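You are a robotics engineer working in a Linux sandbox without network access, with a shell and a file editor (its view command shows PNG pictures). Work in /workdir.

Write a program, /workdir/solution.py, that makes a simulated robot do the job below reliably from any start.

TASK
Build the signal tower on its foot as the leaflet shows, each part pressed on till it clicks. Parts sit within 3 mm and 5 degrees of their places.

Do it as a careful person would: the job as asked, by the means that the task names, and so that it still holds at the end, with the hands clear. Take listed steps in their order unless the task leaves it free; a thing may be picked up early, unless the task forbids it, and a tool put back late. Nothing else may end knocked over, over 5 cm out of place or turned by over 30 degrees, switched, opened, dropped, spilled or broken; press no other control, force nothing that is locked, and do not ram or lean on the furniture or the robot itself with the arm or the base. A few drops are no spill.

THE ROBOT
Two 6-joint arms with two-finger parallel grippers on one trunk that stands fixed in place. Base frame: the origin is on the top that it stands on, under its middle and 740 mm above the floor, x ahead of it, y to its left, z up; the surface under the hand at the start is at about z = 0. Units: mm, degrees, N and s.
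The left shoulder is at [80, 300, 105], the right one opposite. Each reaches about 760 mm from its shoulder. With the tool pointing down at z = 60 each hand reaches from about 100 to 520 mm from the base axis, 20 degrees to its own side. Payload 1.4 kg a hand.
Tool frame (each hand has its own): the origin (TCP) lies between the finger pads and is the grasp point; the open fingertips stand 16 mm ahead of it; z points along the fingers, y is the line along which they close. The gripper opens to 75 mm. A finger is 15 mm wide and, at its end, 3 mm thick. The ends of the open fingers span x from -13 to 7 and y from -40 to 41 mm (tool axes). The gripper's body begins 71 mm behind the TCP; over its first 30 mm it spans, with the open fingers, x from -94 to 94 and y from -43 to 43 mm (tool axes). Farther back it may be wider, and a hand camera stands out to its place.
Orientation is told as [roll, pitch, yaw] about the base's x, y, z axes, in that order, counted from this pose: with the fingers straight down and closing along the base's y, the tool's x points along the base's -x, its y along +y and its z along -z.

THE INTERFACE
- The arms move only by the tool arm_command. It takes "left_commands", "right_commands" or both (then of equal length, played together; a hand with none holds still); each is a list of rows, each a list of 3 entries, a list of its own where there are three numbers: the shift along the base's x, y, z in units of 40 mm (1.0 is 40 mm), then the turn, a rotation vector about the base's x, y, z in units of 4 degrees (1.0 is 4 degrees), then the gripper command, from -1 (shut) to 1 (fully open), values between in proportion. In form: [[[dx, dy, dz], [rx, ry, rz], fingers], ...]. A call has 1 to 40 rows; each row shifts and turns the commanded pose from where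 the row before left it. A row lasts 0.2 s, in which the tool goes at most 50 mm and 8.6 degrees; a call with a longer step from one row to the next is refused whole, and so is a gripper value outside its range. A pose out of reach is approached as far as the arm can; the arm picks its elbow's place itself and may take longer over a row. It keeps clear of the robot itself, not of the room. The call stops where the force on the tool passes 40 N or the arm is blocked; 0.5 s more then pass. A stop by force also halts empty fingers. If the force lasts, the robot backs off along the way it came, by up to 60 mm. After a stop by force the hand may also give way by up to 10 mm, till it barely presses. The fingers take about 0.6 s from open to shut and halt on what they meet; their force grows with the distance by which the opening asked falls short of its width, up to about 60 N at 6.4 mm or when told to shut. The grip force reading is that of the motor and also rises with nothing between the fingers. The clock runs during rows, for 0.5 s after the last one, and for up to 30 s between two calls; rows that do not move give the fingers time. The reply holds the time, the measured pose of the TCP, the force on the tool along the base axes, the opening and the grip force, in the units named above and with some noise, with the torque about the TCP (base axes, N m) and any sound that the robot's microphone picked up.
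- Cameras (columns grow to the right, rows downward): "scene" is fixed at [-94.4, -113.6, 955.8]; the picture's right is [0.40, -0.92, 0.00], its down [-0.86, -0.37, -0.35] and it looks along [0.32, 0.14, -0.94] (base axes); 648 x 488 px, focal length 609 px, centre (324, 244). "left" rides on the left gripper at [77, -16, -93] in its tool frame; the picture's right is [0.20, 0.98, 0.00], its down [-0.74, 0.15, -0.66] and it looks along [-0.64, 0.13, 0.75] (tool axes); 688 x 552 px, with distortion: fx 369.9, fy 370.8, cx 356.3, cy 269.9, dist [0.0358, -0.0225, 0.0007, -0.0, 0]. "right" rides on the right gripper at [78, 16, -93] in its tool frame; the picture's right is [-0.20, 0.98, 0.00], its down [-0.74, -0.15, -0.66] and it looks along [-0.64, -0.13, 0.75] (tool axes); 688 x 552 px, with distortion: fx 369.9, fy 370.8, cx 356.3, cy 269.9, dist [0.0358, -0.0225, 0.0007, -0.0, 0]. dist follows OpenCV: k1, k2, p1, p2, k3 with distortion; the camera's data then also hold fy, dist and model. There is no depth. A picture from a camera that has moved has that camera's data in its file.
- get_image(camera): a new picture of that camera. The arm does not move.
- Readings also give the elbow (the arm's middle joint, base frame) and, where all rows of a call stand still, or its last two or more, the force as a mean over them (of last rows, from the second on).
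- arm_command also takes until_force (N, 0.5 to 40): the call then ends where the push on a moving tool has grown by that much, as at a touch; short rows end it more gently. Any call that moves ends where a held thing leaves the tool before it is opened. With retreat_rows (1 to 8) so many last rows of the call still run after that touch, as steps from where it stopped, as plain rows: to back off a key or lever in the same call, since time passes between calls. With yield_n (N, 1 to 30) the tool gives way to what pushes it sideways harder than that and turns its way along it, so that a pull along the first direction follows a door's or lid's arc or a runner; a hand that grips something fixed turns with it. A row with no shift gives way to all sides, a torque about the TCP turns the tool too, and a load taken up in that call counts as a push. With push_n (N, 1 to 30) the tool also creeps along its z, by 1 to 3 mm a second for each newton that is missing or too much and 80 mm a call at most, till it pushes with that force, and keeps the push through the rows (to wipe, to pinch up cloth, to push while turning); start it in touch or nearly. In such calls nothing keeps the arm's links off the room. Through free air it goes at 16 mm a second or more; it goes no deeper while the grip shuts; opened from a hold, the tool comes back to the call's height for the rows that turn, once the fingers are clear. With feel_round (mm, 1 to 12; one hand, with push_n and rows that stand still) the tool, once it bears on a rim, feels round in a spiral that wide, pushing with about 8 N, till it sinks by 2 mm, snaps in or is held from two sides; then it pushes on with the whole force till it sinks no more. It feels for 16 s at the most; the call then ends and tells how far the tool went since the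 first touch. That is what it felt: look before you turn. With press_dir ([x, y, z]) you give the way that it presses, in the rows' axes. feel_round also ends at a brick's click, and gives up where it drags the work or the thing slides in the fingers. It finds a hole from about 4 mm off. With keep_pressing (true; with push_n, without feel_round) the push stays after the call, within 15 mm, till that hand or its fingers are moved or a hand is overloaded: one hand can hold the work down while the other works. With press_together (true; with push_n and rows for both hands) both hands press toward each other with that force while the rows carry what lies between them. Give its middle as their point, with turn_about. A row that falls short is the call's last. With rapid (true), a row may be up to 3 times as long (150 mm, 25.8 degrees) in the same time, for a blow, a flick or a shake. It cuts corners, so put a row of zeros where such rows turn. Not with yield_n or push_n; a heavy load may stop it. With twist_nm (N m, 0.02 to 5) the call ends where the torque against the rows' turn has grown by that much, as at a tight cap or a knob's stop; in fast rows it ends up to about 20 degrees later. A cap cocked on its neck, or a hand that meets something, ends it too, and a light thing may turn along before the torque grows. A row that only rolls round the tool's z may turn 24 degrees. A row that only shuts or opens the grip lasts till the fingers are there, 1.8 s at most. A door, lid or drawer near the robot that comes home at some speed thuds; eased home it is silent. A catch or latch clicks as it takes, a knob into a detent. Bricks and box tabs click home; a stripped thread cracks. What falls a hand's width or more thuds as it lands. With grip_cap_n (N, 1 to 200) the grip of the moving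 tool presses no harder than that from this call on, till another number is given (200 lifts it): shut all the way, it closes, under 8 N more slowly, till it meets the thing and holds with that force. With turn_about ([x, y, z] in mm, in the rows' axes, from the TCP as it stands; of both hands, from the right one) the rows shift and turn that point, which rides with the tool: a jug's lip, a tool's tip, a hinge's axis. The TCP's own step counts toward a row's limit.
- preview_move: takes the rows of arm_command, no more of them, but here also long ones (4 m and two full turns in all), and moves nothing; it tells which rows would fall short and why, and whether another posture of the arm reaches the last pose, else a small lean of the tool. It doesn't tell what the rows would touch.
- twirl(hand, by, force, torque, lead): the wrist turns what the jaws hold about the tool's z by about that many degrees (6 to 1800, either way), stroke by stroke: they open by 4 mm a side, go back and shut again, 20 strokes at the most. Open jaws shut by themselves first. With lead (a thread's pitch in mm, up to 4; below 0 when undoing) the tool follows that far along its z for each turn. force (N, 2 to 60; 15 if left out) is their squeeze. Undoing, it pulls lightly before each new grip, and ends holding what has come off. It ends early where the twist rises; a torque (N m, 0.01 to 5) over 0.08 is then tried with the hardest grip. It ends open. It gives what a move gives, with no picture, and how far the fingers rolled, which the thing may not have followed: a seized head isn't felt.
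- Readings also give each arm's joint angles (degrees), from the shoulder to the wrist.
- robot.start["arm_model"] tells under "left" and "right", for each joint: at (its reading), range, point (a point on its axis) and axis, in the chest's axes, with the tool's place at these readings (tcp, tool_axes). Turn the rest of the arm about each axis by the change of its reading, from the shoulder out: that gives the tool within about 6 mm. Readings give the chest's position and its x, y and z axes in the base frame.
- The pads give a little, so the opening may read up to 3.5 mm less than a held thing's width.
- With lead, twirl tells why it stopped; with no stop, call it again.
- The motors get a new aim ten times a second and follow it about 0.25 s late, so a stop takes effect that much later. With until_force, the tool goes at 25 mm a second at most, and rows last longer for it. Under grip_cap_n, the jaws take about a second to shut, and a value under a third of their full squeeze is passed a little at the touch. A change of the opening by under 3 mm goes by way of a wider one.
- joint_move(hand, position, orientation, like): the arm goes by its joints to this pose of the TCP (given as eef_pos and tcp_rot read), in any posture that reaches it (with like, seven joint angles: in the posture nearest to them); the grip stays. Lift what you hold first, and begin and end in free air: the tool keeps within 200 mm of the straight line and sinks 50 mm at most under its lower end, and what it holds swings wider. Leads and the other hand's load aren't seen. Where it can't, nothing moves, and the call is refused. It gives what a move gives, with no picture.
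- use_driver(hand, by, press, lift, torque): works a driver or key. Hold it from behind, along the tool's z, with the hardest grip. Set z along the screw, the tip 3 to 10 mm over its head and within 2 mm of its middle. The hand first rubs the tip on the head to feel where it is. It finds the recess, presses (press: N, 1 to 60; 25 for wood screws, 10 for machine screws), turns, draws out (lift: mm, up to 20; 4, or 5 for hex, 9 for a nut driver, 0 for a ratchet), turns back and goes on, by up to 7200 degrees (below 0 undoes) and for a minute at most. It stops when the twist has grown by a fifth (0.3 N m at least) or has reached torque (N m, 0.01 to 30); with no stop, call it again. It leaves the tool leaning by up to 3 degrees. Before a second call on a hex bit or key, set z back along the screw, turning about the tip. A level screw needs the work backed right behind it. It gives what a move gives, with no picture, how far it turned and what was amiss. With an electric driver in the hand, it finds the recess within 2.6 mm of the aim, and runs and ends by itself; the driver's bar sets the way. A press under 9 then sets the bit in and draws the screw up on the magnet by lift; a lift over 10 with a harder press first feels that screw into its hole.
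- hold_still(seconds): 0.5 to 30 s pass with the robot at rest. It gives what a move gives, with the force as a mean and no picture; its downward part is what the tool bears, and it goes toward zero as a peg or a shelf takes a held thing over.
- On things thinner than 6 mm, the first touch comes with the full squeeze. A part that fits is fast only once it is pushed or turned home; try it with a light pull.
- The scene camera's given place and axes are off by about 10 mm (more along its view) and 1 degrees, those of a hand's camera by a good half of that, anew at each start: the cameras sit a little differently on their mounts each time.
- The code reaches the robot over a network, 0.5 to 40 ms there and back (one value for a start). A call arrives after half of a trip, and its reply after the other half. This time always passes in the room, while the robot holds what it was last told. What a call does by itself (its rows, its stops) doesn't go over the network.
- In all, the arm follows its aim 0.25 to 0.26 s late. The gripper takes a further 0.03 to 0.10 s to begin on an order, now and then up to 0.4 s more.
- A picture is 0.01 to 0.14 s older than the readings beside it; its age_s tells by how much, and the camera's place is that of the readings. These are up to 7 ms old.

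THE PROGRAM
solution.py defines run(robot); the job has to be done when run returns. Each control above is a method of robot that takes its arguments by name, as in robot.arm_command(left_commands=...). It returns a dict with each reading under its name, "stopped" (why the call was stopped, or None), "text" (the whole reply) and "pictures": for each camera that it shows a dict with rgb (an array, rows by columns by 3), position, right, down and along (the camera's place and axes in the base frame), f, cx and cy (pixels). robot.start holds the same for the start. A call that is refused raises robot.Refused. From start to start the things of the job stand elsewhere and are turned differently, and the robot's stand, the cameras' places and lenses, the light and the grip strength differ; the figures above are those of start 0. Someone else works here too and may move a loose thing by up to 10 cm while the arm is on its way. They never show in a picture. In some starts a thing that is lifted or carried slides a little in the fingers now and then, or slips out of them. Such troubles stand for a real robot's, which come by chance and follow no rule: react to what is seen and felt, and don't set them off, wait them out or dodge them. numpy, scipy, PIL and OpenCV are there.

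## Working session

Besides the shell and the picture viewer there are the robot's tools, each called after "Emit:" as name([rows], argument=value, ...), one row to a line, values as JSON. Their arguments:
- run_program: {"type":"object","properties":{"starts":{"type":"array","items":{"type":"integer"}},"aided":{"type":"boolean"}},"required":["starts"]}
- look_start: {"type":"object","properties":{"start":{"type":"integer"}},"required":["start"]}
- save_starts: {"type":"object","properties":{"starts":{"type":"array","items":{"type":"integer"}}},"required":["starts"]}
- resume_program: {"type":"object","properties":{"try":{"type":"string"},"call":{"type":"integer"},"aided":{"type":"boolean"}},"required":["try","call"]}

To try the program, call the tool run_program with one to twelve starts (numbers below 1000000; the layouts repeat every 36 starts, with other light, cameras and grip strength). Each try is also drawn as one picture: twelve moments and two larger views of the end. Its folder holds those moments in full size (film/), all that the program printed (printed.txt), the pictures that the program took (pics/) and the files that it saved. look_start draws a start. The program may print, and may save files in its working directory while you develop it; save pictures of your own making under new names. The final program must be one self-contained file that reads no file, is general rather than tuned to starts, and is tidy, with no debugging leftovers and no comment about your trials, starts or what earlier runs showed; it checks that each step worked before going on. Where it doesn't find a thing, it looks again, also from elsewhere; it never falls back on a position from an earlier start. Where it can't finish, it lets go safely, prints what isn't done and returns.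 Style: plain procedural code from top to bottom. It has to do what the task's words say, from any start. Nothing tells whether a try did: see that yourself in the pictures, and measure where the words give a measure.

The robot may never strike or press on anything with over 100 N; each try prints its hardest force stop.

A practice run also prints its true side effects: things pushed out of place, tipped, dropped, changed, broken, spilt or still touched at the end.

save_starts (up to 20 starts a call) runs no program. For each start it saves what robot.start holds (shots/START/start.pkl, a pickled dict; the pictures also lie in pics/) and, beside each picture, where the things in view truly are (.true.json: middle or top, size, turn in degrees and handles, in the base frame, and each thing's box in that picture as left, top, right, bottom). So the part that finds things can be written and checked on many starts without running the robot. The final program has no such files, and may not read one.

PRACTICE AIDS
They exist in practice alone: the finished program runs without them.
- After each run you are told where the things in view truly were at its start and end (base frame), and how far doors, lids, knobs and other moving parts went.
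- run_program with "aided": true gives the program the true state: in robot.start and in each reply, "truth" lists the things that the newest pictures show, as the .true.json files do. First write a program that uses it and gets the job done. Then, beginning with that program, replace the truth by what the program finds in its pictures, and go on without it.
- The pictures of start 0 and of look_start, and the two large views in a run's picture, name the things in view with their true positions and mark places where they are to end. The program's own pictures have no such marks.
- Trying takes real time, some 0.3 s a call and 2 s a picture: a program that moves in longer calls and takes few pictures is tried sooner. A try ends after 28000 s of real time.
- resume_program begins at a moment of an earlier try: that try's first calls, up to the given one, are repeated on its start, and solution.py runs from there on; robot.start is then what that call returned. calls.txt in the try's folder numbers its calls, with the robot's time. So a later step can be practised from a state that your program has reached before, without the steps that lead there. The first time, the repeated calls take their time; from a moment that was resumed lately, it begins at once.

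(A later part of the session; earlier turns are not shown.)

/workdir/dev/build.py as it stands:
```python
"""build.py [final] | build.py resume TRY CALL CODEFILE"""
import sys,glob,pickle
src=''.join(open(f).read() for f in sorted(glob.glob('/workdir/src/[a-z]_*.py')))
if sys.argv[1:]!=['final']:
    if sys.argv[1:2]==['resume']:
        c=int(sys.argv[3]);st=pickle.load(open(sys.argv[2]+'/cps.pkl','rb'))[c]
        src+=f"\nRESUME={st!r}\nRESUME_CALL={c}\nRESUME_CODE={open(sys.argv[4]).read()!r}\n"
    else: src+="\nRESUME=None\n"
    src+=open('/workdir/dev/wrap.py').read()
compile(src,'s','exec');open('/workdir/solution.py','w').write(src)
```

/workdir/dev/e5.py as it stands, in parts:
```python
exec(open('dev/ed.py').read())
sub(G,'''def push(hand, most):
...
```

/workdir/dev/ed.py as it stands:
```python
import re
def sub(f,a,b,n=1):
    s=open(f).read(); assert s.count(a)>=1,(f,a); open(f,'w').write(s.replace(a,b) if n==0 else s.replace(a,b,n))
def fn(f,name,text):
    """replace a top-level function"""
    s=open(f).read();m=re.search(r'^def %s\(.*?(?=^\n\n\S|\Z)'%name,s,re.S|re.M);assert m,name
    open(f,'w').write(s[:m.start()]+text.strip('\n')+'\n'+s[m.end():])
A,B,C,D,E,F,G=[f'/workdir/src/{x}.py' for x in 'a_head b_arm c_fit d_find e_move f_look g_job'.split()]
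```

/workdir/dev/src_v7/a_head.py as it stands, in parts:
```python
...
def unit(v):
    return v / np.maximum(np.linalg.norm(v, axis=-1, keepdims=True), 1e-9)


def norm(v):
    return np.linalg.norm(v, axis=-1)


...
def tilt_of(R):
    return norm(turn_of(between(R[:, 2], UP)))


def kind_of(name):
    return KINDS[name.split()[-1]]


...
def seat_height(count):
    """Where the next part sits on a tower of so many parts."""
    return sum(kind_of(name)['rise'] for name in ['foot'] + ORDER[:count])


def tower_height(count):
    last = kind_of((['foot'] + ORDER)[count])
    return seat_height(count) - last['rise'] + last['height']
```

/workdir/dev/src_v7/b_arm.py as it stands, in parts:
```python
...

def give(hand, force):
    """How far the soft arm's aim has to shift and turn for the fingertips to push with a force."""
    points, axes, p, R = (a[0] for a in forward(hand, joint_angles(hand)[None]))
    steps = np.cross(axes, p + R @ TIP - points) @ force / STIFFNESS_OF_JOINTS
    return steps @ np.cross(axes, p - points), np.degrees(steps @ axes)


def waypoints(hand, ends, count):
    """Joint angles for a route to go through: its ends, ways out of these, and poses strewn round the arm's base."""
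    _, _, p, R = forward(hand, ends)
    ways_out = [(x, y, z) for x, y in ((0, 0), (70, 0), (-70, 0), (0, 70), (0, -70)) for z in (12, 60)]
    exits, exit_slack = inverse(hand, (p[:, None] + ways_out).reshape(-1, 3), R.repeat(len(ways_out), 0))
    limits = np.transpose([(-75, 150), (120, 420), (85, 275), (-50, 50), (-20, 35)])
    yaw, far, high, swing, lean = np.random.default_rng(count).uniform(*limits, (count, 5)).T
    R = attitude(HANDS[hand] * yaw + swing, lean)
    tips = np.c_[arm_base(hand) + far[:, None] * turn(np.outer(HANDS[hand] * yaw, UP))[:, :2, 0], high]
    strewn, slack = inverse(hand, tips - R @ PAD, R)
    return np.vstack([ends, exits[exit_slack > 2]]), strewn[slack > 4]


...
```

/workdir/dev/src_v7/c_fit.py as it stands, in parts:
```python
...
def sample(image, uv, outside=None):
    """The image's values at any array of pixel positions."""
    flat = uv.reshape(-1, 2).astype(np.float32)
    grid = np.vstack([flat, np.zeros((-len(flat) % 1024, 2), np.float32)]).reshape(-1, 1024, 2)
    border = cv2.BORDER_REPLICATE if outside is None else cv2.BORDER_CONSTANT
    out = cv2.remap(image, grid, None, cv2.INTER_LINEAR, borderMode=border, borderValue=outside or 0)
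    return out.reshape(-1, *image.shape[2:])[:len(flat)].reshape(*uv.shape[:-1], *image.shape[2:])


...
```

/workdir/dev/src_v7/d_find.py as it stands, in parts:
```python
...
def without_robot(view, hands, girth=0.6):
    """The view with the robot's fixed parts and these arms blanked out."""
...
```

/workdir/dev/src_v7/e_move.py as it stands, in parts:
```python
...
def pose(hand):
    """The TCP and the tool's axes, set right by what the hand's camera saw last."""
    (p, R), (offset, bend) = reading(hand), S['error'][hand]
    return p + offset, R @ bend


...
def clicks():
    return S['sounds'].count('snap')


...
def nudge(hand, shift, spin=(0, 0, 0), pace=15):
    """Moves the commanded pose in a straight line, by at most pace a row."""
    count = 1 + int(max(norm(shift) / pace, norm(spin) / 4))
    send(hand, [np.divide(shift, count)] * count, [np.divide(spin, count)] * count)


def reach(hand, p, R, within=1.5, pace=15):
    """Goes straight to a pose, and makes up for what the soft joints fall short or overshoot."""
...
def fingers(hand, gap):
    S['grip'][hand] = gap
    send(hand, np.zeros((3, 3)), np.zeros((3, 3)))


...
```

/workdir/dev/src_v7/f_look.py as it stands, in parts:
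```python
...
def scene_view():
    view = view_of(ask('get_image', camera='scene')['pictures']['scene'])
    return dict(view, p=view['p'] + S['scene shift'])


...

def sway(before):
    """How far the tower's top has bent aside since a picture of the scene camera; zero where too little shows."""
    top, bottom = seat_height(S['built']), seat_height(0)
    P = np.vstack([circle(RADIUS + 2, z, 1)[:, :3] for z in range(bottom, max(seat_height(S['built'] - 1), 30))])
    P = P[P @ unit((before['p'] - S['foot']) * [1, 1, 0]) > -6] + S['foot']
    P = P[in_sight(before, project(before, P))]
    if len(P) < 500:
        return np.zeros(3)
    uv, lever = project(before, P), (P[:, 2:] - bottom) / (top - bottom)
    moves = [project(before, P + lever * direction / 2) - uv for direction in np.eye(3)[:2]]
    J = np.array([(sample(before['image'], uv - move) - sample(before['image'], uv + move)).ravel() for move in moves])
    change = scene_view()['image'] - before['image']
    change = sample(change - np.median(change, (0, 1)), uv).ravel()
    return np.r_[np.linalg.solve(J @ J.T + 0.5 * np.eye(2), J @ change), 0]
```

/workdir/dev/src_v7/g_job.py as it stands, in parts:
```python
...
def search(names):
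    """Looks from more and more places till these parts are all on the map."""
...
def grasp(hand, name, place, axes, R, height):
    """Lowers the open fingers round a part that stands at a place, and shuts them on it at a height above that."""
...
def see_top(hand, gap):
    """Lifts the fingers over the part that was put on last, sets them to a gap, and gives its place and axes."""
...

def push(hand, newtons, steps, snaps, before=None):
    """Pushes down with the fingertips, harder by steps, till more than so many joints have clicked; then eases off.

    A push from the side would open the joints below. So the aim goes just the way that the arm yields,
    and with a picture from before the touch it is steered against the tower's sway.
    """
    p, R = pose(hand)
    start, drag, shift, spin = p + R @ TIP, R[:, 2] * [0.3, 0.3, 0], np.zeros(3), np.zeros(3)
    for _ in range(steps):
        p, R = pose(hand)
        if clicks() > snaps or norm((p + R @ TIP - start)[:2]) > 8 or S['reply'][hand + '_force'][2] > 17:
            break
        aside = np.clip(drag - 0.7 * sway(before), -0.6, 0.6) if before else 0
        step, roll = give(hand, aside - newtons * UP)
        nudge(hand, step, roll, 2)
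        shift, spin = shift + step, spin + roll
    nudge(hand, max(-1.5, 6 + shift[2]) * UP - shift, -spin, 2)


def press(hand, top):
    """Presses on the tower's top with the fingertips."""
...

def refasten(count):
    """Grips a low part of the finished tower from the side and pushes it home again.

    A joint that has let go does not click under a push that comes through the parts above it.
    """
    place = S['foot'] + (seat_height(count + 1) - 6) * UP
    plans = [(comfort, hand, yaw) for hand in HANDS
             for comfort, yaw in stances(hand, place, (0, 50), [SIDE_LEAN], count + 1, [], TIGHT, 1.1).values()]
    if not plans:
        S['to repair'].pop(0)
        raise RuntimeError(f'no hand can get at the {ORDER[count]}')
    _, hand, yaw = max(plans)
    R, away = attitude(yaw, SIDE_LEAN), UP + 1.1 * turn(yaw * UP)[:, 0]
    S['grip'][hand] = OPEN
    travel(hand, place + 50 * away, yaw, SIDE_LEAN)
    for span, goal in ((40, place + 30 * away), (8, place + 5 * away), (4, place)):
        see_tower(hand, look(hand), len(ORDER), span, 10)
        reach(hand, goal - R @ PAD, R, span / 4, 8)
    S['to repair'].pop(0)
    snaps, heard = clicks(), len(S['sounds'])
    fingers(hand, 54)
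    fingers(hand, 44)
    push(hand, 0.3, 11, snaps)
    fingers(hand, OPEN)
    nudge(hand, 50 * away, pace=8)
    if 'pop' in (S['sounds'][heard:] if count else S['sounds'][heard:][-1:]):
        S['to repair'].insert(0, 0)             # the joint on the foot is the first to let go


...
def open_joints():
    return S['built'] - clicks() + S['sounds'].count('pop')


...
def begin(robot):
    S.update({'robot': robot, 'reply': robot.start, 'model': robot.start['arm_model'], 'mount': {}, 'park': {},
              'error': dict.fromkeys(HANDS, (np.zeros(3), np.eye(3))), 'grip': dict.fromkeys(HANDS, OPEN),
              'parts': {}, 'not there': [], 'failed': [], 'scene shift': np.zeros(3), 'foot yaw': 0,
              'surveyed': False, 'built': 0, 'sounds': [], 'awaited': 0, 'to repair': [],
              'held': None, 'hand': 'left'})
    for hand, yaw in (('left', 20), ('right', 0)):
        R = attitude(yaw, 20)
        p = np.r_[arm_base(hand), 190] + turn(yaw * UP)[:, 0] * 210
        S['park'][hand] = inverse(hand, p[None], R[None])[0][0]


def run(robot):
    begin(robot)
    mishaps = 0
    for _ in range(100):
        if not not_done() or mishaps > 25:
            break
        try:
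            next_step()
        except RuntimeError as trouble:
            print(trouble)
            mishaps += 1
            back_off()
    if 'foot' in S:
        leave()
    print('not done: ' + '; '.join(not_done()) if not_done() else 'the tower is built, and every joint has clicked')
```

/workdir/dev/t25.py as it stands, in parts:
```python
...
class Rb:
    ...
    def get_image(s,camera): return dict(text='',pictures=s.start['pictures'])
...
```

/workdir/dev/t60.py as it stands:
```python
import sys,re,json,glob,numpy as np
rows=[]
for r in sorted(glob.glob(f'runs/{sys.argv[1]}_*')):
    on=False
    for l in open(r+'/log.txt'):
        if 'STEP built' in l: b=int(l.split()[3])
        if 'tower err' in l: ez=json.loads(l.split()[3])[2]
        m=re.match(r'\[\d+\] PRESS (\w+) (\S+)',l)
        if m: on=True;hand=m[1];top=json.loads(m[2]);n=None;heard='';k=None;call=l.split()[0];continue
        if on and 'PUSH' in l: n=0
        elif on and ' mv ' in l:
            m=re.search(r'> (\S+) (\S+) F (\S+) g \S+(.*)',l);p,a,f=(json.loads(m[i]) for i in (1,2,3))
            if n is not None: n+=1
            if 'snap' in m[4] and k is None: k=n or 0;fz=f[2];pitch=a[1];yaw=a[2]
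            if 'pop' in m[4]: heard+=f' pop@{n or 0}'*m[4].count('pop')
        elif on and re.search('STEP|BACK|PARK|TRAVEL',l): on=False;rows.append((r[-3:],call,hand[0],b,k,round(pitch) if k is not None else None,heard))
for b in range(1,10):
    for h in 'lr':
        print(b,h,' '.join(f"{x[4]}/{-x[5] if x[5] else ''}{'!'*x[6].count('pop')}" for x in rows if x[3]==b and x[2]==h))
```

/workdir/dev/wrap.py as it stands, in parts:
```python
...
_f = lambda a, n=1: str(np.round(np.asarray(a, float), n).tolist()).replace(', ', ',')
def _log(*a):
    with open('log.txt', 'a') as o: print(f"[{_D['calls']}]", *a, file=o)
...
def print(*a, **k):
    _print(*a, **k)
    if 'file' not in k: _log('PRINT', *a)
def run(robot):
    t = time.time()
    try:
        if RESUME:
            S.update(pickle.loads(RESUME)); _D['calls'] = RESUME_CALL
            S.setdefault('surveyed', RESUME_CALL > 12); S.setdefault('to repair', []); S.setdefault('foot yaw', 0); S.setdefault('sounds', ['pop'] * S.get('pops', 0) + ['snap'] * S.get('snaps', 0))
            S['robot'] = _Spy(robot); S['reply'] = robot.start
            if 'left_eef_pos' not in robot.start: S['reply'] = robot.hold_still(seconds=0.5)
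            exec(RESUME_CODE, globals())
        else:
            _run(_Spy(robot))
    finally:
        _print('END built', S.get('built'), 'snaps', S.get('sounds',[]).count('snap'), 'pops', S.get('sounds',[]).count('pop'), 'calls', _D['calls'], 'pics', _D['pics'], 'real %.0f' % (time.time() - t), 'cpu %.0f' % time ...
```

Emit:
resume_program(try="053_start280", call=111, aided=true)

```text
start 280: the program ran to its end; ended at 134 s after 3 calls; force stops 0; side effects: st green lens is still touched; picture: runs/059_start280/film.png
truly, at the start (base frame, mm): black terminal base middle [389.0, 22.0, 15.0], turned -80.0 degrees; green lamp unit middle [295.0, -275.0, 19.0], turned 57.0 degrees; green lens middle [326.0, 151.0, 19.0], turned 179.0 degrees; yellow lamp unit middle [285.0, 231.0, 19.0], turned 69.0 degrees; yellow lens middle [220.0, -43.0, 19.0], turned 73.0 degrees; red lamp unit middle [106.0, 12.0, 19.0], turned 19.0 degrees; red lens middle [385.0, -208.0, 19.0], turned 33.0 degrees; grey buzzer middle [127.0, -95.0, 14.0], turned 116.0 degrees; white top cap middle [252.0, 95.0, 9.0], turned -77.0 degrees; orange finger pin middle [320.0, 305.0, 24.0], turned -90.0 degrees; orange finger pin middle [320.0, 345.0, 24.0], turned -90.0 degrees; orange finger pin middle [320.0, 385.0, 24.0], turned -90.0 degrees; orange finger pin middle [320.0, 425.0, 24.0], turned -90.0 degrees; brass air fitting middle [225.0, 362.0, 20.0], turned -90.0 degrees; leaflet middle [549.0, 570.0, 133.0], turned -90.0 degrees; leaflet middle [575.0, -22.0, 133.0], turned -84.0 degrees
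truly, at the end (base frame, mm): black terminal base middle [280.0, -130.0, 41.0], turned -86.0 degrees; green lamp unit middle [280.0, -130.0, 69.0], turned 89.0 degrees; green lens middle [280.0, -130.0, 81.0], turned 176.0 degrees; yellow lens middle [220.0, -43.0, 19.0], turned 73.0 degrees; red lamp unit middle [106.0, 12.0, 19.0], turned 19.0 degrees; red lens middle [385.0, -208.0, 19.0], turned 33.0 degrees; grey buzzer middle [127.0, -95.0, 14.0], turned 116.0 degrees; white top cap middle [252.0, 95.0, 9.0], turned -77.0 degrees; leaflet middle [575.0, -22.0, 133.0], turned -84.0 degrees; orange finger pin middle [320.0, 305.0, 24.0], turned -90.0 degrees
start ['time_s: 130.2', 'left_eef_pos: [289.2, -128.4, 120.5]', 'left_force: [2.4, -5.6, 5.0]'] [([280.0, -131.0, 81.0], 2, [62.0, 101.0])] 
hold ['time_s: 132.8', 'left_eef_pos: [288.7, -127.7, 119.7]', 'left_force: [1.3, -2.3, 3.9]', 'heard: snap'] [([280.0, -130.0, 81.0], 0, [62.0, 99.0])] 
hold ['time_s: 133.8', 'left_eef_pos: [288.7, -127.7, 119.7]', 'left_force: [1.7, -2.3, 2.0]'] [([280.0, -130.0, 81.0], 0, [62.0, 99.0])] 
pic [] [([280.0, -130.0, 81.0], 0, [62.0, 99.0])] ['stopped', 'text', 'taken', 'truth', 'pictures']
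```

```bash
cd /workdir && cat > solution.py <<'EOF'
import time
def show(tag, r):
    print(tag, [l for l in r.get('text', '').split('\n') if tag == 'pic' or 'heard' in l or l.startswith(('time_s', 'left_eef', 'left_force'))],
          [(x['centre'], x['tilt'], x['foot_top_z']) for x in r.get('truth') or [] if x['name'] == 'green lens'])
def run(robot):
    show('start', robot.start)
    time.sleep(1.5)
    show('pic', robot.get_image(camera='scene'))
    for k in range(2):
        show('hold', robot.hold_still(seconds=0.5))
EOF
```

```text
(no output)
```

Emit:
resume_program(try="053_start280", call=111, aided=true)

```text
start 280: the program ran to its end; ended at 134 s after 3 calls; force stops 0; side effects: st green lens is still touched; picture: runs/060_start280/film.png
truly, at the start (base frame, mm): black terminal base middle [389.0, 22.0, 15.0], turned -80.0 degrees; green lamp unit middle [295.0, -275.0, 19.0], turned 57.0 degrees; green lens middle [326.0, 151.0, 19.0], turned 179.0 degrees; yellow lamp unit middle [285.0, 231.0, 19.0], turned 69.0 degrees; yellow lens middle [220.0, -43.0, 19.0], turned 73.0 degrees; red lamp unit middle [106.0, 12.0, 19.0], turned 19.0 degrees; red lens middle [385.0, -208.0, 19.0], turned 33.0 degrees; grey buzzer middle [127.0, -95.0, 14.0], turned 116.0 degrees; white top cap middle [252.0, 95.0, 9.0], turned -77.0 degrees; orange finger pin middle [320.0, 305.0, 24.0], turned -90.0 degrees; orange finger pin middle [320.0, 345.0, 24.0], turned -90.0 degrees; orange finger pin middle [320.0, 385.0, 24.0], turned -90.0 degrees; orange finger pin middle [320.0, 425.0, 24.0], turned -90.0 degrees; brass air fitting middle [225.0, 362.0, 20.0], turned -90.0 degrees; leaflet middle [549.0, 570.0, 133.0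], turned -90.0 degrees; leaflet middle [575.0, -22.0, 133.0], turned -84.0 degrees
truly, at the end (base frame, mm): black terminal base middle [280.0, -130.0, 41.0], turned -86.0 degrees; green lamp unit middle [280.0, -130.0, 69.0], turned 89.0 degrees; green lens middle [280.0, -130.0, 81.0], turned 176.0 degrees; yellow lens middle [220.0, -43.0, 19.0], turned 73.0 degrees; red lamp unit middle [106.0, 12.0, 19.0], turned 19.0 degrees; red lens middle [385.0, -208.0, 19.0], turned 33.0 degrees; grey buzzer middle [127.0, -95.0, 14.0], turned 116.0 degrees; white top cap middle [252.0, 95.0, 9.0], turned -77.0 degrees; leaflet middle [575.0, -22.0, 133.0], turned -84.0 degrees; orange finger pin middle [320.0, 305.0, 24.0], turned -90.0 degrees
start ['time_s: 130.2', 'left_eef_pos: [289.2, -128.4, 120.5]', 'left_force: [2.4, -5.6, 5.0]'] [([280.0, -131.0, 81.0], 2, [62.0, 101.0])]
pic ['taken'] [([280.0, -130.0, 81.0], 0, [62.0, 99.0])]
hold ['time_s: 132.8', 'left_eef_pos: [288.7, -127.7, 119.7]', 'left_force: [1.3, -2.3, 3.9]'] [([280.0, -130.0, 81.0], 0, [62.0, 99.0])]
hold ['time_s: 133.9', 'left_eef_pos: [288.7, -127.7, 119.7]', 'left_force: [1.7, -2.3, 2.0]'] [([280.0, -130.0, 81.0], 0, [62.0, 99.0])]
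```

```bash
cd /workdir && for x in "253 244 254" "254 325 339" "259 226 235" "260 158 167" "281 150 166"; do set -- $x; echo "== $1"; W=150 dev/lg 053_start$1 $2 $3 'pic |held|tower err'; done; echo; python3 dev/t60.py 047
```

```text
== 253
[244]    mv r 3 [0.0,0.0,0.0] > [280.3,-39.5,161.8] [1.2,-28.4,49.1] F [2.8,1.6,1.0] g 48.8
[245]    mv r 3 [0.0,0.0,0.0] > [280.3,-39.1,161.9] [1.0,-28.4,49.3] F [0.6,-0.6,-1.5] g 52.8
[246]    mv r 3 [0.0,0.0,0.0] > [280.2,-39.7,162.2] [1.0,-28.7,49.1] F [2.1,0.7,0.7] g 65.8
[246] STEP built 6 snaps 5 pops 0
[246] FASTEN right
[246] SEE_TOP right 0
[247]    mv r 5 [1.8,2.9,38.1] > [284.2,-36.6,200.2] [1.0,-29.2,49.1] F [-1.8,-2.3,-2.0] g 65.8
[248]    mv r 3 [0.0,0.0,0.0] > [284.4,-37.3,199.9] [1.0,-29.0,49.0] F [0.4,2.1,2.2] g 0.0
[249]    pic right
[249]   locate (12, 6.0) share 0.86 12.7 d [1.5,-0.8,-0.0] tilt [-0.1,-0.0]
[249] PRESS right [284.0,-38.9,177.0]
[250]    mv r 2 [0.6,1.6,-3.7] > [285.0,-36.2,197.3] [1.0,-28.9,49.0] F [1.1,1.0,2.0] g 0.0
[251]    pic scene
[252]    mv r 3 [0.0,0.0,-4.6] > [285.7,-34.5,191.8] [1.0,-29.1,49.1] F [1.7,1.6,4.9] g 0.0 heard: snap, pop
[252] PRINT [252] heard: snap, pop
[252] PUSH right 1 22 5
[253]    mv r 4 [0.0,0.0,6.0] > [284.4,-33.9,196.8] [1.0,-29.3,49.3] F [-0.2,-1.4,-1.7] g 0.0
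[254]    mv r 4 [0.0,0.0,12.0] > [284.8,-33.6,209.2] [1.0,-29.4,49.3] F [-1.5,-3.1,-2.2] g 0.0
[254] STEP built 6 snaps 6 pops 1
[254] SEARCH ['red lens']
== 254
[325]    pic right
[325]   locate (12, 6.0) share 0.87 13.6 d [0.8,-0.5,0.2] tilt [-0.5,0.2]
[325] PRESS right [282.2,-139.3,188.2]
[326]    mv r 2 [1.4,-0.6,-5.4] > [277.6,-130.0,209.9] [3.1,-23.9,34.7] F [-1.4,-0.2,-1.4] g 33.4
[327]    mv r 2 [1.4,0.8,-0.3] > [279.2,-130.0,209.3] [3.1,-23.9,34.6] F [0.1,0.0,0.2] g 33.4
[328]    pic scene
[329]    mv r 2 [0.0,0.0,-3.3] > [280.1,-128.7,205.9] [3.1,-24.1,34.7] F [1.7,1.2,2.8] g 33.4
[329] PUSH right 1 22 6
[330]    pic scene
[330]   sway [-0.03,-0.07]
[331]    mv r 1 [-0.6,-0.4,-0.6] > [280.0,-129.0,206.0] [3.1,-24.1,34.7] F [1.1,1.7,2.8] g 33.4
[332]    pic scene
[332]   sway [-0.16,-0.12]
[333]    mv r 1 [-0.2,0.1,-0.4] > [280.4,-128.8,205.6] [3.3,-24.3,34.5] F [-1.6,-0.5,0.6] g 33.4
[334]    pic scene
[334]   sway [-0.14,-0.05]
[335]    mv r 1 [-0.1,-0.2,-0.5] > [280.6,-129.2,205.5] [3.3,-24.3,34.5] F [0.6,1.8,2.9] g 33.4
[336]    pic scene
[336]   sway [-0.18,-0.14]
[337]    mv r 1 [-0.1,0.1,-0.4] > [280.7,-128.8,204.8] [3.3,-24.1,34.5] F [-0.9,-0.4,0.8] g 33.4 heard: snap, pop
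[337] PRINT [337] heard: snap, pop
[338]    mv r 4 [1.0,0.4,6.0] > [281.5,-127.9,210.4] [3.3,-24.5,34.6] F [-1.4,-0.8,-1.6] g 33.4
[339]    mv r 4 [0.0,0.0,12.0] > [280.7,-127.8,222.7] [3.3,-24.5,34.7] F [-1.3,-1.4,-1.8] g 33.4
[339] STEP built 7 snaps 7 pops 1
[339] SEARCH ['grey buzzer']
== 259
[226]    mv l 1 [0.5,-0.9,-0.1] > [283.9,-27.0,196.5] [0.3,-27.9,-55.8] F [-1.1,1.2,-0.4] g 0.0
[227]    mv l 1 [0.2,-0.1,1.3] > [284.8,-27.8,199.3] [0.3,-28.3,-55.8] F [-1.8,3.8,-3.2] g 0.0
[228]    pic scene
[229]    mv l 3 [0.0,0.0,-4.5] > [286.0,-28.6,194.4] [0.2,-28.4,-55.7] F [1.6,-2.2,3.5] g 0.0
[229] PUSH left 1 22 5
[230]    pic scene
[230]   sway [-0.07,0.11]
[231]    mv l 1 [-0.8,0.6,-1.0] > [286.2,-28.4,194.3] [0.2,-28.5,-55.7] F [0.6,-2.5,3.8] g 0.0
[232]    pic scene
[232]   sway [-0.04,0.25]
[233]    mv l 1 [-1.2,0.5,-1.0] > [285.7,-28.0,193.5] [0.2,-28.3,-55.7] F [1.5,-2.7,4.4] g 0.0 heard: snap, pop
[233] PRINT [233] heard: snap, pop
[234]    mv l 4 [2.0,-1.0,6.0] > [286.5,-28.4,197.9] [0.2,-28.4,-55.7] F [0.6,-0.7,1.1] g 0.0
[235]    mv l 4 [0.0,0.0,12.0] > [286.7,-29.3,210.2] [0.2,-28.7,-55.7] F [1.2,-1.7,0.1] g 0.0
[235] STEP built 6 snaps 6 pops 1
[235] SEARCH ['red lens']
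== 260
[158]    mv l 3 [0.0,0.0,0.0] > [280.4,-127.8,122.9] [-0.8,-30.3,-61.8] F [1.0,-2.0,0.3] g 66.0
[158] STEP built 4 snaps 3 pops 0
[158] FASTEN left
[158] SEE_TOP left 0
[159]    mv l 5 [1.2,-0.6,37.3] > [281.3,-128.6,162.1] [-0.8,-30.9,-61.8] F [-2.1,4.6,-1.8] g 66.0
[160]    mv l 3 [0.0,0.0,0.0] > [282.2,-129.2,162.1] [-0.9,-30.7,-61.7] F [-1.3,4.4,-1.5] g 0.0
[161]    pic left
[161]   locate (12, 6.0) share 0.84 11.6 d [0.4,1.1,0.0] tilt [0.1,-0.1]
[161] PRESS left [284.1,-127.0,133.0]
[162]    mv l 2 [1.0,-0.2,-5.9] > [281.7,-128.1,155.2] [-0.9,-30.1,-61.7] F [0.6,-2.0,1.8] g 0.0
[163]    mv l 2 [1.1,-0.9,0.7] > [283.2,-130.1,156.9] [-0.9,-30.5,-61.7] F [-3.0,3.8,-1.9] g 0.0
[164]    pic scene
[165]    mv l 3 [0.0,0.0,-4.2] > [284.2,-129.9,152.7] [-0.9,-30.4,-61.6] F [0.4,-2.1,2.8] g 0.0 heard: snap, pop
[165] PRINT [165] heard: snap, pop
[165] PUSH left 1 22 3
[166]    mv l 4 [0.0,0.0,6.0] > [284.9,-130.3,158.1] [-0.9,-30.6,-61.5] F [-2.1,2.5,-2.6] g 0.0
[167]    mv l 4 [0.0,0.0,12.0] > [284.7,-130.6,171.2] [-0.9,-30.7,-61.6] F [-2.1,3.8,-1.7] g 0.0
[167] STEP built 4 snaps 4 pops 1
[167] SEARCH ['yellow lens']
== 281
[150]    mv l 3 [0.0,0.0,0.0] > [286.3,-20.8,156.2] [-0.3,-17.9,-55.3] F [-0.6,0.3,-0.5] g 0.0
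[151]    pic left
[151]   locate (12, 6.0) share 0.80 11.6 d [-0.5,-0.2,0.5] tilt [0.1,-0.0]
[151] PRESS left [285.9,-28.0,133.5]
[152]    mv l 2 [1.3,-3.0,-3.9] > [288.1,-22.8,152.4] [-0.3,-17.8,-55.3] F [-0.6,1.1,1.1] g 0.0
[153]    pic scene
[154]    mv l 2 [0.0,0.0,-3.6] > [288.3,-23.8,148.6] [-0.3,-17.9,-55.4] F [-2.5,2.4,-1.0] g 0.0
[154] PUSH left 1 22 3
[155]    pic scene
[155]   sway [0.06,-0.96]
[156]    mv l 2 [1.9,2.0,-0.7] > [289.7,-23.1,148.5] [0.1,-18.0,-55.4] F [-1.4,0.7,0.8] g 0.0
[157]    pic scene
[157]   sway [0.12,-0.4]
[158]    mv l 1 [0.4,1.4,-0.7] > [289.9,-22.6,148.1] [0.3,-17.9,-55.4] F [-0.1,1.4,0.8] g 0.0
[159]    pic scene
[159]   sway [0.1,-0.35]
[160]    mv l 1 [0.3,1.2,-0.7] > [290.5,-22.4,148.1] [0.3,-17.9,-55.4] F [-1.2,-1.5,2.7] g 0.0
[161]    pic scene
[161]   sway [0.05,-0.38]
[162]    mv l 1 [0.5,1.1,-0.7] > [290.3,-22.0,148.2] [0.5,-17.7,-55.4] F [-1.0,-0.6,2.0] g 0.0
[163]    pic scene
[163]   sway [0.04,-0.38]
[164]    mv l 1 [0.6,1.0,-0.7] > [291.8,-21.7,147.5] [1.1,-17.9,-55.5] F [2.8,-3.6,7.0] g 0.0 heard: snap, pop
[164] PRINT [164] heard: snap, pop
[165]    mv l 5 [-3.8,-6.6,6.0] > [288.1,-22.6,150.6] [0.3,-17.7,-55.8] F [1.6,-2.3,0.3] g 0.0
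[166]    mv l 4 [0.0,0.0,12.0] > [288.2,-23.4,163.6] [-0.2,-18.1,-55.7] F [-3.2,3.2,-2.4] g 0.0
[166] STEP built 4 snaps 4 pops 1
[166] SEARCH ['yellow lens']

1 l 1/22 2/20 2/19 2/14 4/19
1 r 1/20 1/22 3/22 3/20 1/20 1/19 2/21
2 l 1/22 1/16
2 r 2/12 2/21 1/22 2/3 2/21 1/22 1/21 1/10 1/21 1/21
3 l 1/23 2/24 2/25 1/21 1/22 1/15
3 r 2/21 1/22 1/21 1/20 2/21 1/10
4 l 0/24 2/26 2/26 2/23 2/20 1/18 2/-15 2/18
4 r 2/22 1/23 1/20 1/12
5 l 3/32 3/26 4/34 0/24 0/30
5 r 1/21 2/21 2/33 1/23 2/34 0/25 1/11
6 l 2/27 2/25 1/23 1/16 2/33 3/29
6 r 1/22 2/25 0/12 2/21 2/21 2/25
7 l 1/36 3/33 3/31 2/39
7 r 2/33 1/31 2/25 1/28 2/30 3/34 2/32 3/30
8 l 
8 r 2/31 2/19 2/20 3/31 2/32 2/32 2/26 3/35 2/29 2/35 3/20! 3/36
9 l 8/30!!! 10/36! 10/38!
9 r 11/36!!! 6/24! 7/31! 10/37!!! 8/31! 10/35 10/41! 11/36 11/35!
```

```bash
cd /workdir && python3 - <<'EOF'
import re
s=open('dev/src_v6/g_job.py').read()
i=s.index('def push'); j=s.index('def refasten')
print(s[i:j])
s=open('dev/src_v6/b_arm.py').read()
i=s.index('def give'); j=s.index('def waypoints')
print(s[i:j])
EOF
for r in runs/047_* runs/042_*; do echo $r $(grep -h "mv.*heard.*pop" $r/log.txt | sed 's/^\(\[[0-9]*\]\).*heard:/\1/' | tr '\n' ' ') $(grep -h "STEP built 9" $r/log.txt | head -1 | cut -d' ' -f1); done
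```

```text
def push(hand, most, snaps):
    """Pushes down with the fingertips till more than so many joints have clicked, and eases off again.

    The aim goes just the way that the arm yields, so that the tower gets no push from the side.
    """
    (_, shift, spin), (p, R) = give(hand), pose(hand)
    start, depth = p + R @ TIP, 0
    while depth < most and clicks() == snaps:
        p, R = pose(hand)
        if norm((p + R @ TIP - start)[:2]) > 8 or S['reply'][hand + '_force'][2] > 17:
            break
        nudge(hand, -2 * shift, -2 * spin, 2)
        depth += 2
    nudge(hand, depth * shift + max(-1.5, 6 - depth) * UP, depth * spin, 2)


def press(hand, top):
    """Presses on the tower's top with the fingertips."""
    R, touch, snaps = pose(hand)[1], top + 2.5 * unit(give(hand)[0] * [1, 1, 0]) + 1.5 * UP, clicks()
    reach(hand, touch + 3.5 * UP - R @ TIP, R, 1.2, 4)
    nudge(hand, (touch - R @ TIP - pose(hand)[0]) * UP, pace=2)
    push(hand, 26, snaps)
    nudge(hand, 12 * UP, pace=4)



def give(hand):
    """How the soft arm yields to a push from below its fingertips: the fingertips' shift, the TCP's, and the turn."""
    points, axes, p, R = (a[0] for a in forward(hand, joint_angles(hand)[None]))
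    J = np.cross(axes, p + R @ TIP - points)
    steps = J[:, 2] / STIFFNESS_OF_JOINTS
    steps /= steps @ J[:, 2]
    return steps @ J, steps @ np.cross(axes, p - points), np.degrees(steps @ axes)



runs/047_start219 [354] snap, pop, pop, pop [381] pop [338]
runs/047_start225 [353] pop [342]
runs/047_start227 [357] pop [347]
runs/047_start230 [342] snap, pop, pop, pop [329]
runs/047_start231 [340] snap, pop, pop, pop [352] pop [372] pop, snap [390] pop [324]
runs/047_start232 [383] pop [371]
runs/047_start234 [372] pop [361]
runs/047_start235 [332] pop [319]
runs/047_start237 [291]
runs/047_start240 [446] pop [429]
runs/047_start247 [272] snap, pop [296]
runs/047_start249 [329] pop [346] pop [359] pop [317]
runs/042_start148 [219] snap, pop [300]
runs/042_start156 [202] snap, pop [321] pop [284]
runs/042_start162
runs/042_start180 [153] pop [291]
runs/042_start200 [273] snap, pop, pop [358] snap, pop [402] snap, pop [403] snap, pop [343]
runs/042_start202 [224] pop [293]
runs/042_start203 [286]
runs/042_start204
runs/042_start205 [169] snap, pop [337]
runs/042_start206 [170] snap, pop [319]
runs/042_start214 [303] snap, pop, pop [327] snap, pop [293]
runs/042_start215 [248] pop, pop, pop, pop [379] pop [402] pop [414] pop, pop [457] pop [483] pop [529] pop [544] pop [567] pop [585] pop [599] pop [620] pop [641] pop [657] pop [746] pop [750] snap, pop [775] pop [812] pop [351]
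```

```bash
cd /workdir && grep -l "did not sit right\|has not stayed" runs/0[3-5]*/log.txt | while read f; do echo $f $(grep -c "did not sit right" $f) $(grep -c "has not stayed" $f); done; cat dev/t75.py; python3 - <<'EOF'
import re,glob,numpy as np
for pre in ('053','047'):
    rows=[]
    for f in sorted(glob.glob(f'runs/{pre}_*/log.txt')):
        L=open(f).read().split('\n'); built=0
        for i,l in enumerate(L):
            m=re.search(r'STEP built (\d+)',l)
            if m: built=int(m.group(1))
            if ' PRESS ' in l:
                m=re.search(r'share ([\d.]+) .* d \[(.*?)\] tilt \[(.*?)\]',L[i-1])
                if m: rows.append([built,float(m.group(1))]+eval('['+m.group(2)+']')+eval('['+m.group(3)+']'))
    r=np.array(rows)
    for b in range(1,10):
        q=r[r[:,0]==b]
        if len(q): print(pre,b,len(q),'share min %.2f'%q[:,1].min(),'z',np.round(np.percentile(q[:,4]+1,[0,50,100]),1),'xy max %.1f'%np.hypot(q[:,2],q[:,3]).max(),'tilt max %.1f'%np.hypot(q[:,5],q[:,6]).max())
EOF
```

```text
runs/042_start215/log.txt 1 0
runs/045_start215/log.txt 1 0
runs/047_start227/log.txt 2 0
runs/047_start240/log.txt 1 0
runs/053_start280/log.txt 1 0
import re,glob,json,numpy as np
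rows=[]
for r in sorted(glob.glob('runs/04[27]_*')):
    t=open(r+'/log.txt').read()
    for m in re.finditer(r'STEP built (\d+).*\n.*FASTEN.*\n\[(\d+)\] SEE_TOP((?:.*\n)+?).*(PRESS|GRASP|PRINT)',t):
        L=[(float(s),json.loads(d),json.loads(k)) for s,d,k in re.findall(r'share (\S+) \S+ d (\S+) tilt (\S+)',m[3])]
        if len(L)<2: continue
        a,b=L[0],L[-1]
        rows.append((r[-3:],int(m[2]),int(m[1]),m[4],a[0],np.hypot(*a[1][:2]),a[1][2]+1,np.hypot(*a[2]),b[0],np.hypot(*b[1][:2]),b[1][2],np.hypot(*np.subtract(a[1],b[1])[:2])))
A=np.array([x[4:] for x in rows if x[3]=='PRESS'])
print(len(A),'cols: share, xy, z, tilt, tshare, txy, tz, relxy');print(np.percentile(A,[0,2,50,90,98,100],axis=0).round(2))
for x in rows:
    if x[3]!='PRESS' or x[5]>3 or x[6]>4.5 or x[7]>3 or abs(x[10])>2.5: print(x[:4],np.round(x[4:],2))
053 1 12 share min 0.77 z [1.4 2.2 5.1] xy max 1.9 tilt max 2.0
053 2 12 share min 0.77 z [1.1 1.6 2.1] xy max 2.2 tilt max 0.5
053 3 13 share min 0.78 z [1.3 1.7 2.4] xy max 2.4 tilt max 0.8
053 4 11 share min 0.69 z [0.9 1.4 2.1] xy max 1.4 tilt max 0.3
053 5 11 share min 0.73 z [1.1 1.7 2.2] xy max 1.5 tilt max 0.9
053 6 11 share min 0.76 z [1.  1.1 1.8] xy max 1.7 tilt max 0.3
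053 7 11 share min 0.77 z [0.9 1.3 1.7] xy max 1.1 tilt max 0.7
053 8 11 share min 0.76 z [1.  1.3 2. ] xy max 2.0 tilt max 1.3
053 9 11 share min 0.79 z [1.5 1.9 2.4] xy max 1.3 tilt max 1.4Traceback (most recent call last):
  File "<stdin>", line 14, in <module>
IndexError: too many indices for array: array is 1-dimensional, but 2 were indexed
```

```bash
cd /workdir && for r in 047_start227 047_start240; do echo == $r; grep -B6 "did not sit right" runs/$r/log.txt | cut -c1-150 | head -8; grep -B22 "did not sit right" runs/$r/log.txt | grep -E "locate|STEP|SEE_TOP" | cut -c1-150; done; grep -B1 " PRESS " runs/053_*/log.txt | grep -E ",[3-5]\.[0-9]\] tilt" | cut -c1-170
```

```text
== 047_start227
[215] GRASP right red lamp [233.0,-128.6,149.5] 7.2
[216]    mv r 5 [-0.5,-0.2,-39.9] > [230.7,-124.7,164.6] [-1.5,-11.8,45.3] F [2.2,3.0,1.8] g 74.8
[217]    mv r 1 [0.6,0.7,-0.1] > [230.4,-124.3,164.5] [-1.5,-11.8,45.4] F [-0.5,-0.5,0.5] g 74.8
[218]    mv r 1 [0.8,0.4,-0.0] > [231.2,-124.5,164.4] [-1.5,-11.8,45.3] F [-1.5,-1.8,-1.2] g 74.8
[219]    mv r 3 [0.0,0.0,0.0] > [232.1,-123.3,164.3] [-1.5,-11.9,45.4] F [-0.2,-1.1,-0.3] g 48.5
[220]    mv r 9 [0.0,0.0,25.0] > [232.5,-122.8,190.1] [-1.5,-12.1,45.5] F [-0.8,-1.9,-1.8] g 48.5
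[220] PRINT the red lamp did not sit right
--
[210] STEP built 6 snaps 5 pops 0
[210] SEE_TOP right 0
[213]   locate (12, 6.0) share 0.75 10.4 d [-0.4,-0.0,0.8] tilt [-0.2,-0.1]
[213]   locate (8, 1.5) share 0.48 5.3 d [-1.1,-1.2,-4.7] tilt [0.0,-0.0]
[213]   locate (20.0, 6) share 0.63 7.6 d [-0.7,-0.6,-9.7] tilt [-0.5,-0.2]
[230] STEP built 6 snaps 5 pops 0
[230] SEE_TOP right 0
[233]   locate (12, 6.0) share 0.78 10.2 d [0.2,-1.2,0.7] tilt [0.0,-0.2]
[233]   locate (8, 1.5) share 0.45 4.9 d [-0.4,-2.5,-3.0] tilt [-0.2,0.1]
[233]   locate (20.0, 6) share 0.65 7.1 d [-0.2,-1.5,-9.3] tilt [-0.5,-0.5]
== 047_start240
[199] GRASP left yellow lamp [282.1,82.6,102.8] 7.2
[200]    mv l 5 [0.9,0.5,-32.2] > [279.3,86.7,118.8] [-0.1,24.6,71.7] F [1.4,-0.4,1.3] g 74.6
[201]    mv l 2 [-1.5,-0.2,0.9] > [278.3,85.7,119.5] [-0.2,24.6,71.5] F [0.7,0.2,0.0] g 74.6
[202]    mv l 1 [-0.8,0.5,0.4] > [278.0,86.1,120.2] [-0.4,24.6,71.4] F [2.2,-0.4,0.2] g 74.6
[203]    mv l 3 [0.0,0.0,0.0] > [277.4,87.0,120.1] [-0.4,24.6,71.6] F [1.0,-0.8,-0.1] g 48.2
[204]    mv l 9 [0.0,0.0,25.0] > [277.1,87.7,145.5] [-0.3,24.6,71.7] F [-0.9,0.0,-1.7] g 48.2
[204] PRINT the yellow lamp did not sit right
[191]   locate (4, 1.5) share 0.69 6.7 d [0.7,-0.0,-0.7] tilt [-0.1,0.0]
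[194] STEP built 4 snaps 3 pops 0
[194] SEE_TOP left 0
[197]   locate (12, 6.0) share 0.75 9.9 d [2.1,-1.3,7.3] tilt [-3.0,1.4]
[197]   locate (8, 1.5) share 0.91 7.2 d [-1.9,2.0,-0.4] tilt [0.1,-0.1]
runs/053_start260/log.txt-[49]   locate (12, 6.0) share 0.84 13.5 d [-0.3,-0.8,4.1] tilt [-1.8,-0.8]
```

```bash
cd /workdir && cat > dev/e80.py <<'EOF'
exec(open('dev/ed.py').read())
fn(G, 'push', '''def push(hand, newtons, steps, snaps, before=None):
    """Pushes down with the fingertips, harder by steps, till more than so many joints have clicked; then eases off.

    A push from the side would open the joints below. So the aim goes just the way that the arm yields,
    and with a picture from before the touch it is steered against the tower's sway.
    """
    p, R = pose(hand)
    start, drag, shift, spin = p + R @ TIP, R[:, 2] * [0.3, 0.3, 0], np.zeros(3), np.zeros(3)
    for _ in range(steps):
        if before:                              # a call for a picture tells no sounds, so all must be at rest by then
            S['reply'] = ask('hold_still', seconds=0.5)
        p, R = pose(hand)
        if clicks() > snaps or norm((p + R @ TIP - start)[:2]) > 8 or S['reply'][hand + '_force'][2] > 17:
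            break
        aside = np.clip(drag - 0.7 * sway(before, scene_view()), -0.6, 0.6) if before else 0
        step, roll = give(hand, aside - newtons * UP)
        nudge(hand, step, roll, 4)
        shift, spin = shift + step, spin + roll
    nudge(hand, max(-1.5, 6 + shift[2]) * UP - shift, -spin, 2)
''')
fn(G, 'press', '''def press(hand, name, top):
    """Presses on the tower's top with the fingertips. The cap needs the most force, on the longest lever."""
    R, snaps = pose(hand)[1], clicks()
    touch = top + 1.5 * UP - R @ TIP - 2.5 * unit(R[:, 0] * [1, 1, 0])
    reach(hand, touch + 3.5 * UP, R, 1.2, 4)
    before = without_robot(scene_view(), HANDS, 1.1) if name.endswith('cap') else None
    nudge(hand, (touch - pose(hand)[0]) * UP, pace=2)
    push(hand, *((1, 22) if before else (3, 7)), snaps, before)
    nudge(hand, 12 * UP, pace=4)
''')
fn(G, 'retake', '') if False else None
fn(G, 'fasten', '''def retake(hand, name, place, axes):
    """Lifts the part that was put on last off the tower again."""
    count, height = ORDER.index(name), 0.6 * kind_of(name)['rise']
    fingers(hand, OPEN)
    p, R = pose(hand)
    reach(hand, np.r_[(place + height * axes[:, 2] - R @ PAD)[:2], p[2]], R)
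    grasp(hand, name, place, axes, R, height)
    S.update(built=count, awaited=0)
    nudge(hand, (tower_height(count) - seat_height(count) + 20) * UP, pace=3)


def fasten(hand):
    """Presses the part that was put on last till it clicks; takes it up again if it does not sit on its seat."""
    count, name = S['built'] - 1, ORDER[S['built'] - 1]
    place, axes = see_top(hand, 33 if name.endswith('lens') else 0)
    off = place - S['foot'] - seat_height(count) * UP
    if tilt_of(axes) > 5 or norm(off[:2]) > 6 or off[2] > (7 if S['presses'] < 2 else 3.7):
        retake(hand, name, place, axes)
        raise RuntimeError(f'the {name} did not sit right')
    if S['presses'] < 3:
        S['presses'] += 1
        press(hand, name, place + kind_of(name)['height'] * axes[:, 2])
    else:
        print(f'no click was heard from the {name}, but it has been pressed hard and sits on its seat')
        S.update(awaited=0, unheard=S['unheard'] + 1)
''')
sub(G, "    return S['built'] - clicks() + S['sounds'].count('pop')", "    return S['built'] - clicks() - S['unheard'] + S['sounds'].count('pop')")
sub(G, "'sounds': [], 'awaited': 0, 'to repair': [],", "'sounds': [], 'awaited': 0, 'unheard': 0, 'to repair': [],")
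sub(G, "'the tower is built, and every joint has clicked'", "'the tower is built'")
sub(F, '''def sway(before):
    """How far the tower's top has bent aside since a picture of the scene camera; zero where too little shows."""''', '''def sway(before, now):
    """How far the tower's top has bent aside between two pictures of the scene camera; zero where too little shows."""''')
sub(F, "change = scene_view()['image'] - before['image']", "change = now['image'] - before['image']")
EOF
python3 dev/e80.py && sed -i "s/S.setdefault('foot yaw', 0);/S.setdefault('foot yaw', 0); S.setdefault('unheard', 0);/" dev/wrap.py && python3 - <<'EOF'
s=open('/workdir/dev/wrap.py').read()
s=s.replace("            return out\n        return call","            elif n == 'hold_still':\n                _log('   hold F', _f(out[S['hand'] + '_force']), *[l for l in out['text'].split('\\n') if 'heard' in l])\n            return out\n        return call")
open('/workdir/dev/wrap.py','w').write(s)
EOF
cat dev/t60.py; grep -n "def scene_view" -A3 src/f_look.py; grep -n "def view_of" -A16 src/c_fit.py; python3 dev/build.py && wc -l solution.py
```

```text
import sys,re,json,glob,numpy as np
rows=[]
for r in sorted(glob.glob(f'runs/{sys.argv[1]}_*')):
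    on=False
    for l in open(r+'/log.txt'):
        if 'STEP built' in l: b=int(l.split()[3])
        if 'tower err' in l: ez=json.loads(l.split()[3])[2]
        m=re.match(r'\[\d+\] PRESS (\w+) (\S+)',l)
        if m: on=True;hand=m[1];top=json.loads(m[2]);n=None;heard='';k=None;call=l.split()[0];continue
        if on and 'PUSH' in l: n=0
        elif on and ' mv ' in l:
            m=re.search(r'> (\S+) (\S+) F (\S+) g \S+(.*)',l);p,a,f=(json.loads(m[i]) for i in (1,2,3))
            if n is not None: n+=1
            if 'snap' in m[4] and k is None: k=n or 0;fz=f[2];pitch=a[1];yaw=a[2]
            if 'pop' in m[4]: heard+=f' pop@{n or 0}'*m[4].count('pop')
        elif on and re.search('STEP|BACK|PARK|TRAVEL',l): on=False;rows.append((r[-3:],call,hand[0],b,k,round(pitch) if k is not None else None,heard))
for b in range(1,10):
    for h in 'lr':
        print(b,h,' '.join(f"{x[4]}/{-x[5] if x[5] else ''}{'!'*x[6].count('pop')}" for x in rows if x[3]==b and x[2]==h))
95:def scene_view():
96-    view = view_of(ask('get_image', camera='scene')['pictures']['scene'])
97-    return dict(view, p=view['p'] + S['scene shift'])
98-
3:def view_of(picture):
4-    """A picture with its camera, ready for measuring."""
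5-    u, _, vt = np.linalg.svd(np.array([picture['right'], picture['down'], picture['along']], float))
6-    image = cv2.GaussianBlur(np.log(picture['rgb'].astype(np.float32) + 25), (0, 0), 0.8)
7-    return dict(image=image, mask=np.zeros(image.shape[:2], np.float32),
8-                p=np.array(picture['position'], float), R=u @ vt,
9-                f=np.array([picture['f'], picture.get('fy', picture['f'])]),
10-                c=np.array([picture['cx'], picture['cy']]) - 0.5,
11-                dist=np.array(picture.get('dist', np.zeros(5)), float))
12-
13-
14-def project(view, P):
15-    Q = (P - view['p']) @ view['R'].T
16-    x, y = Q[..., 0] / np.maximum(Q[..., 2], 5), Q[..., 1] / np.maximum(Q[..., 2], 5)
17-    k1, k2, p1, p2, k3 = view['dist']
18-    r2 = np.minimum(x * x + y * y, 2)
19-    k = 1 + r2 * (k1 + r2 * (k2 + r2 * k3))
1505 solution.py
```

```bash
cd /workdir && python3 - <<'EOF'
exec(open('dev/ed.py').read())
sub(G, "    nudge(hand, (touch - pose(hand)[0]) * UP, pace=2)\n    push(hand, *((1, 22) if before else (3, 7)), snaps, before)\n",
       "    newtons, steps = (1, 22) if before else (3, 7)\n    nudge(hand, (touch - pose(hand)[0]) * UP, pace=2)\n    push(hand, newtons, steps, snaps, before)\n")
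s=open('dev/t60.py').read()
s=s.replace(r"PRESS (\w+) (\S+)", r"PRESS (\w+) (?:\w+ \w+ )?(\S+)")
s=s.replace("        elif on and re.search('STEP", "        elif on and ' hold F' in l:\n            if 'snap' in l and k is None: k=n or 0;pitch=a[1]\n            heard+=' pop'*l.count('pop')\n        elif on and re.search('STEP")
open('dev/t60.py','w').write(s)
EOF
python3 dev/build.py && cp -r src dev/src_v8
```

```text
(no output)
```

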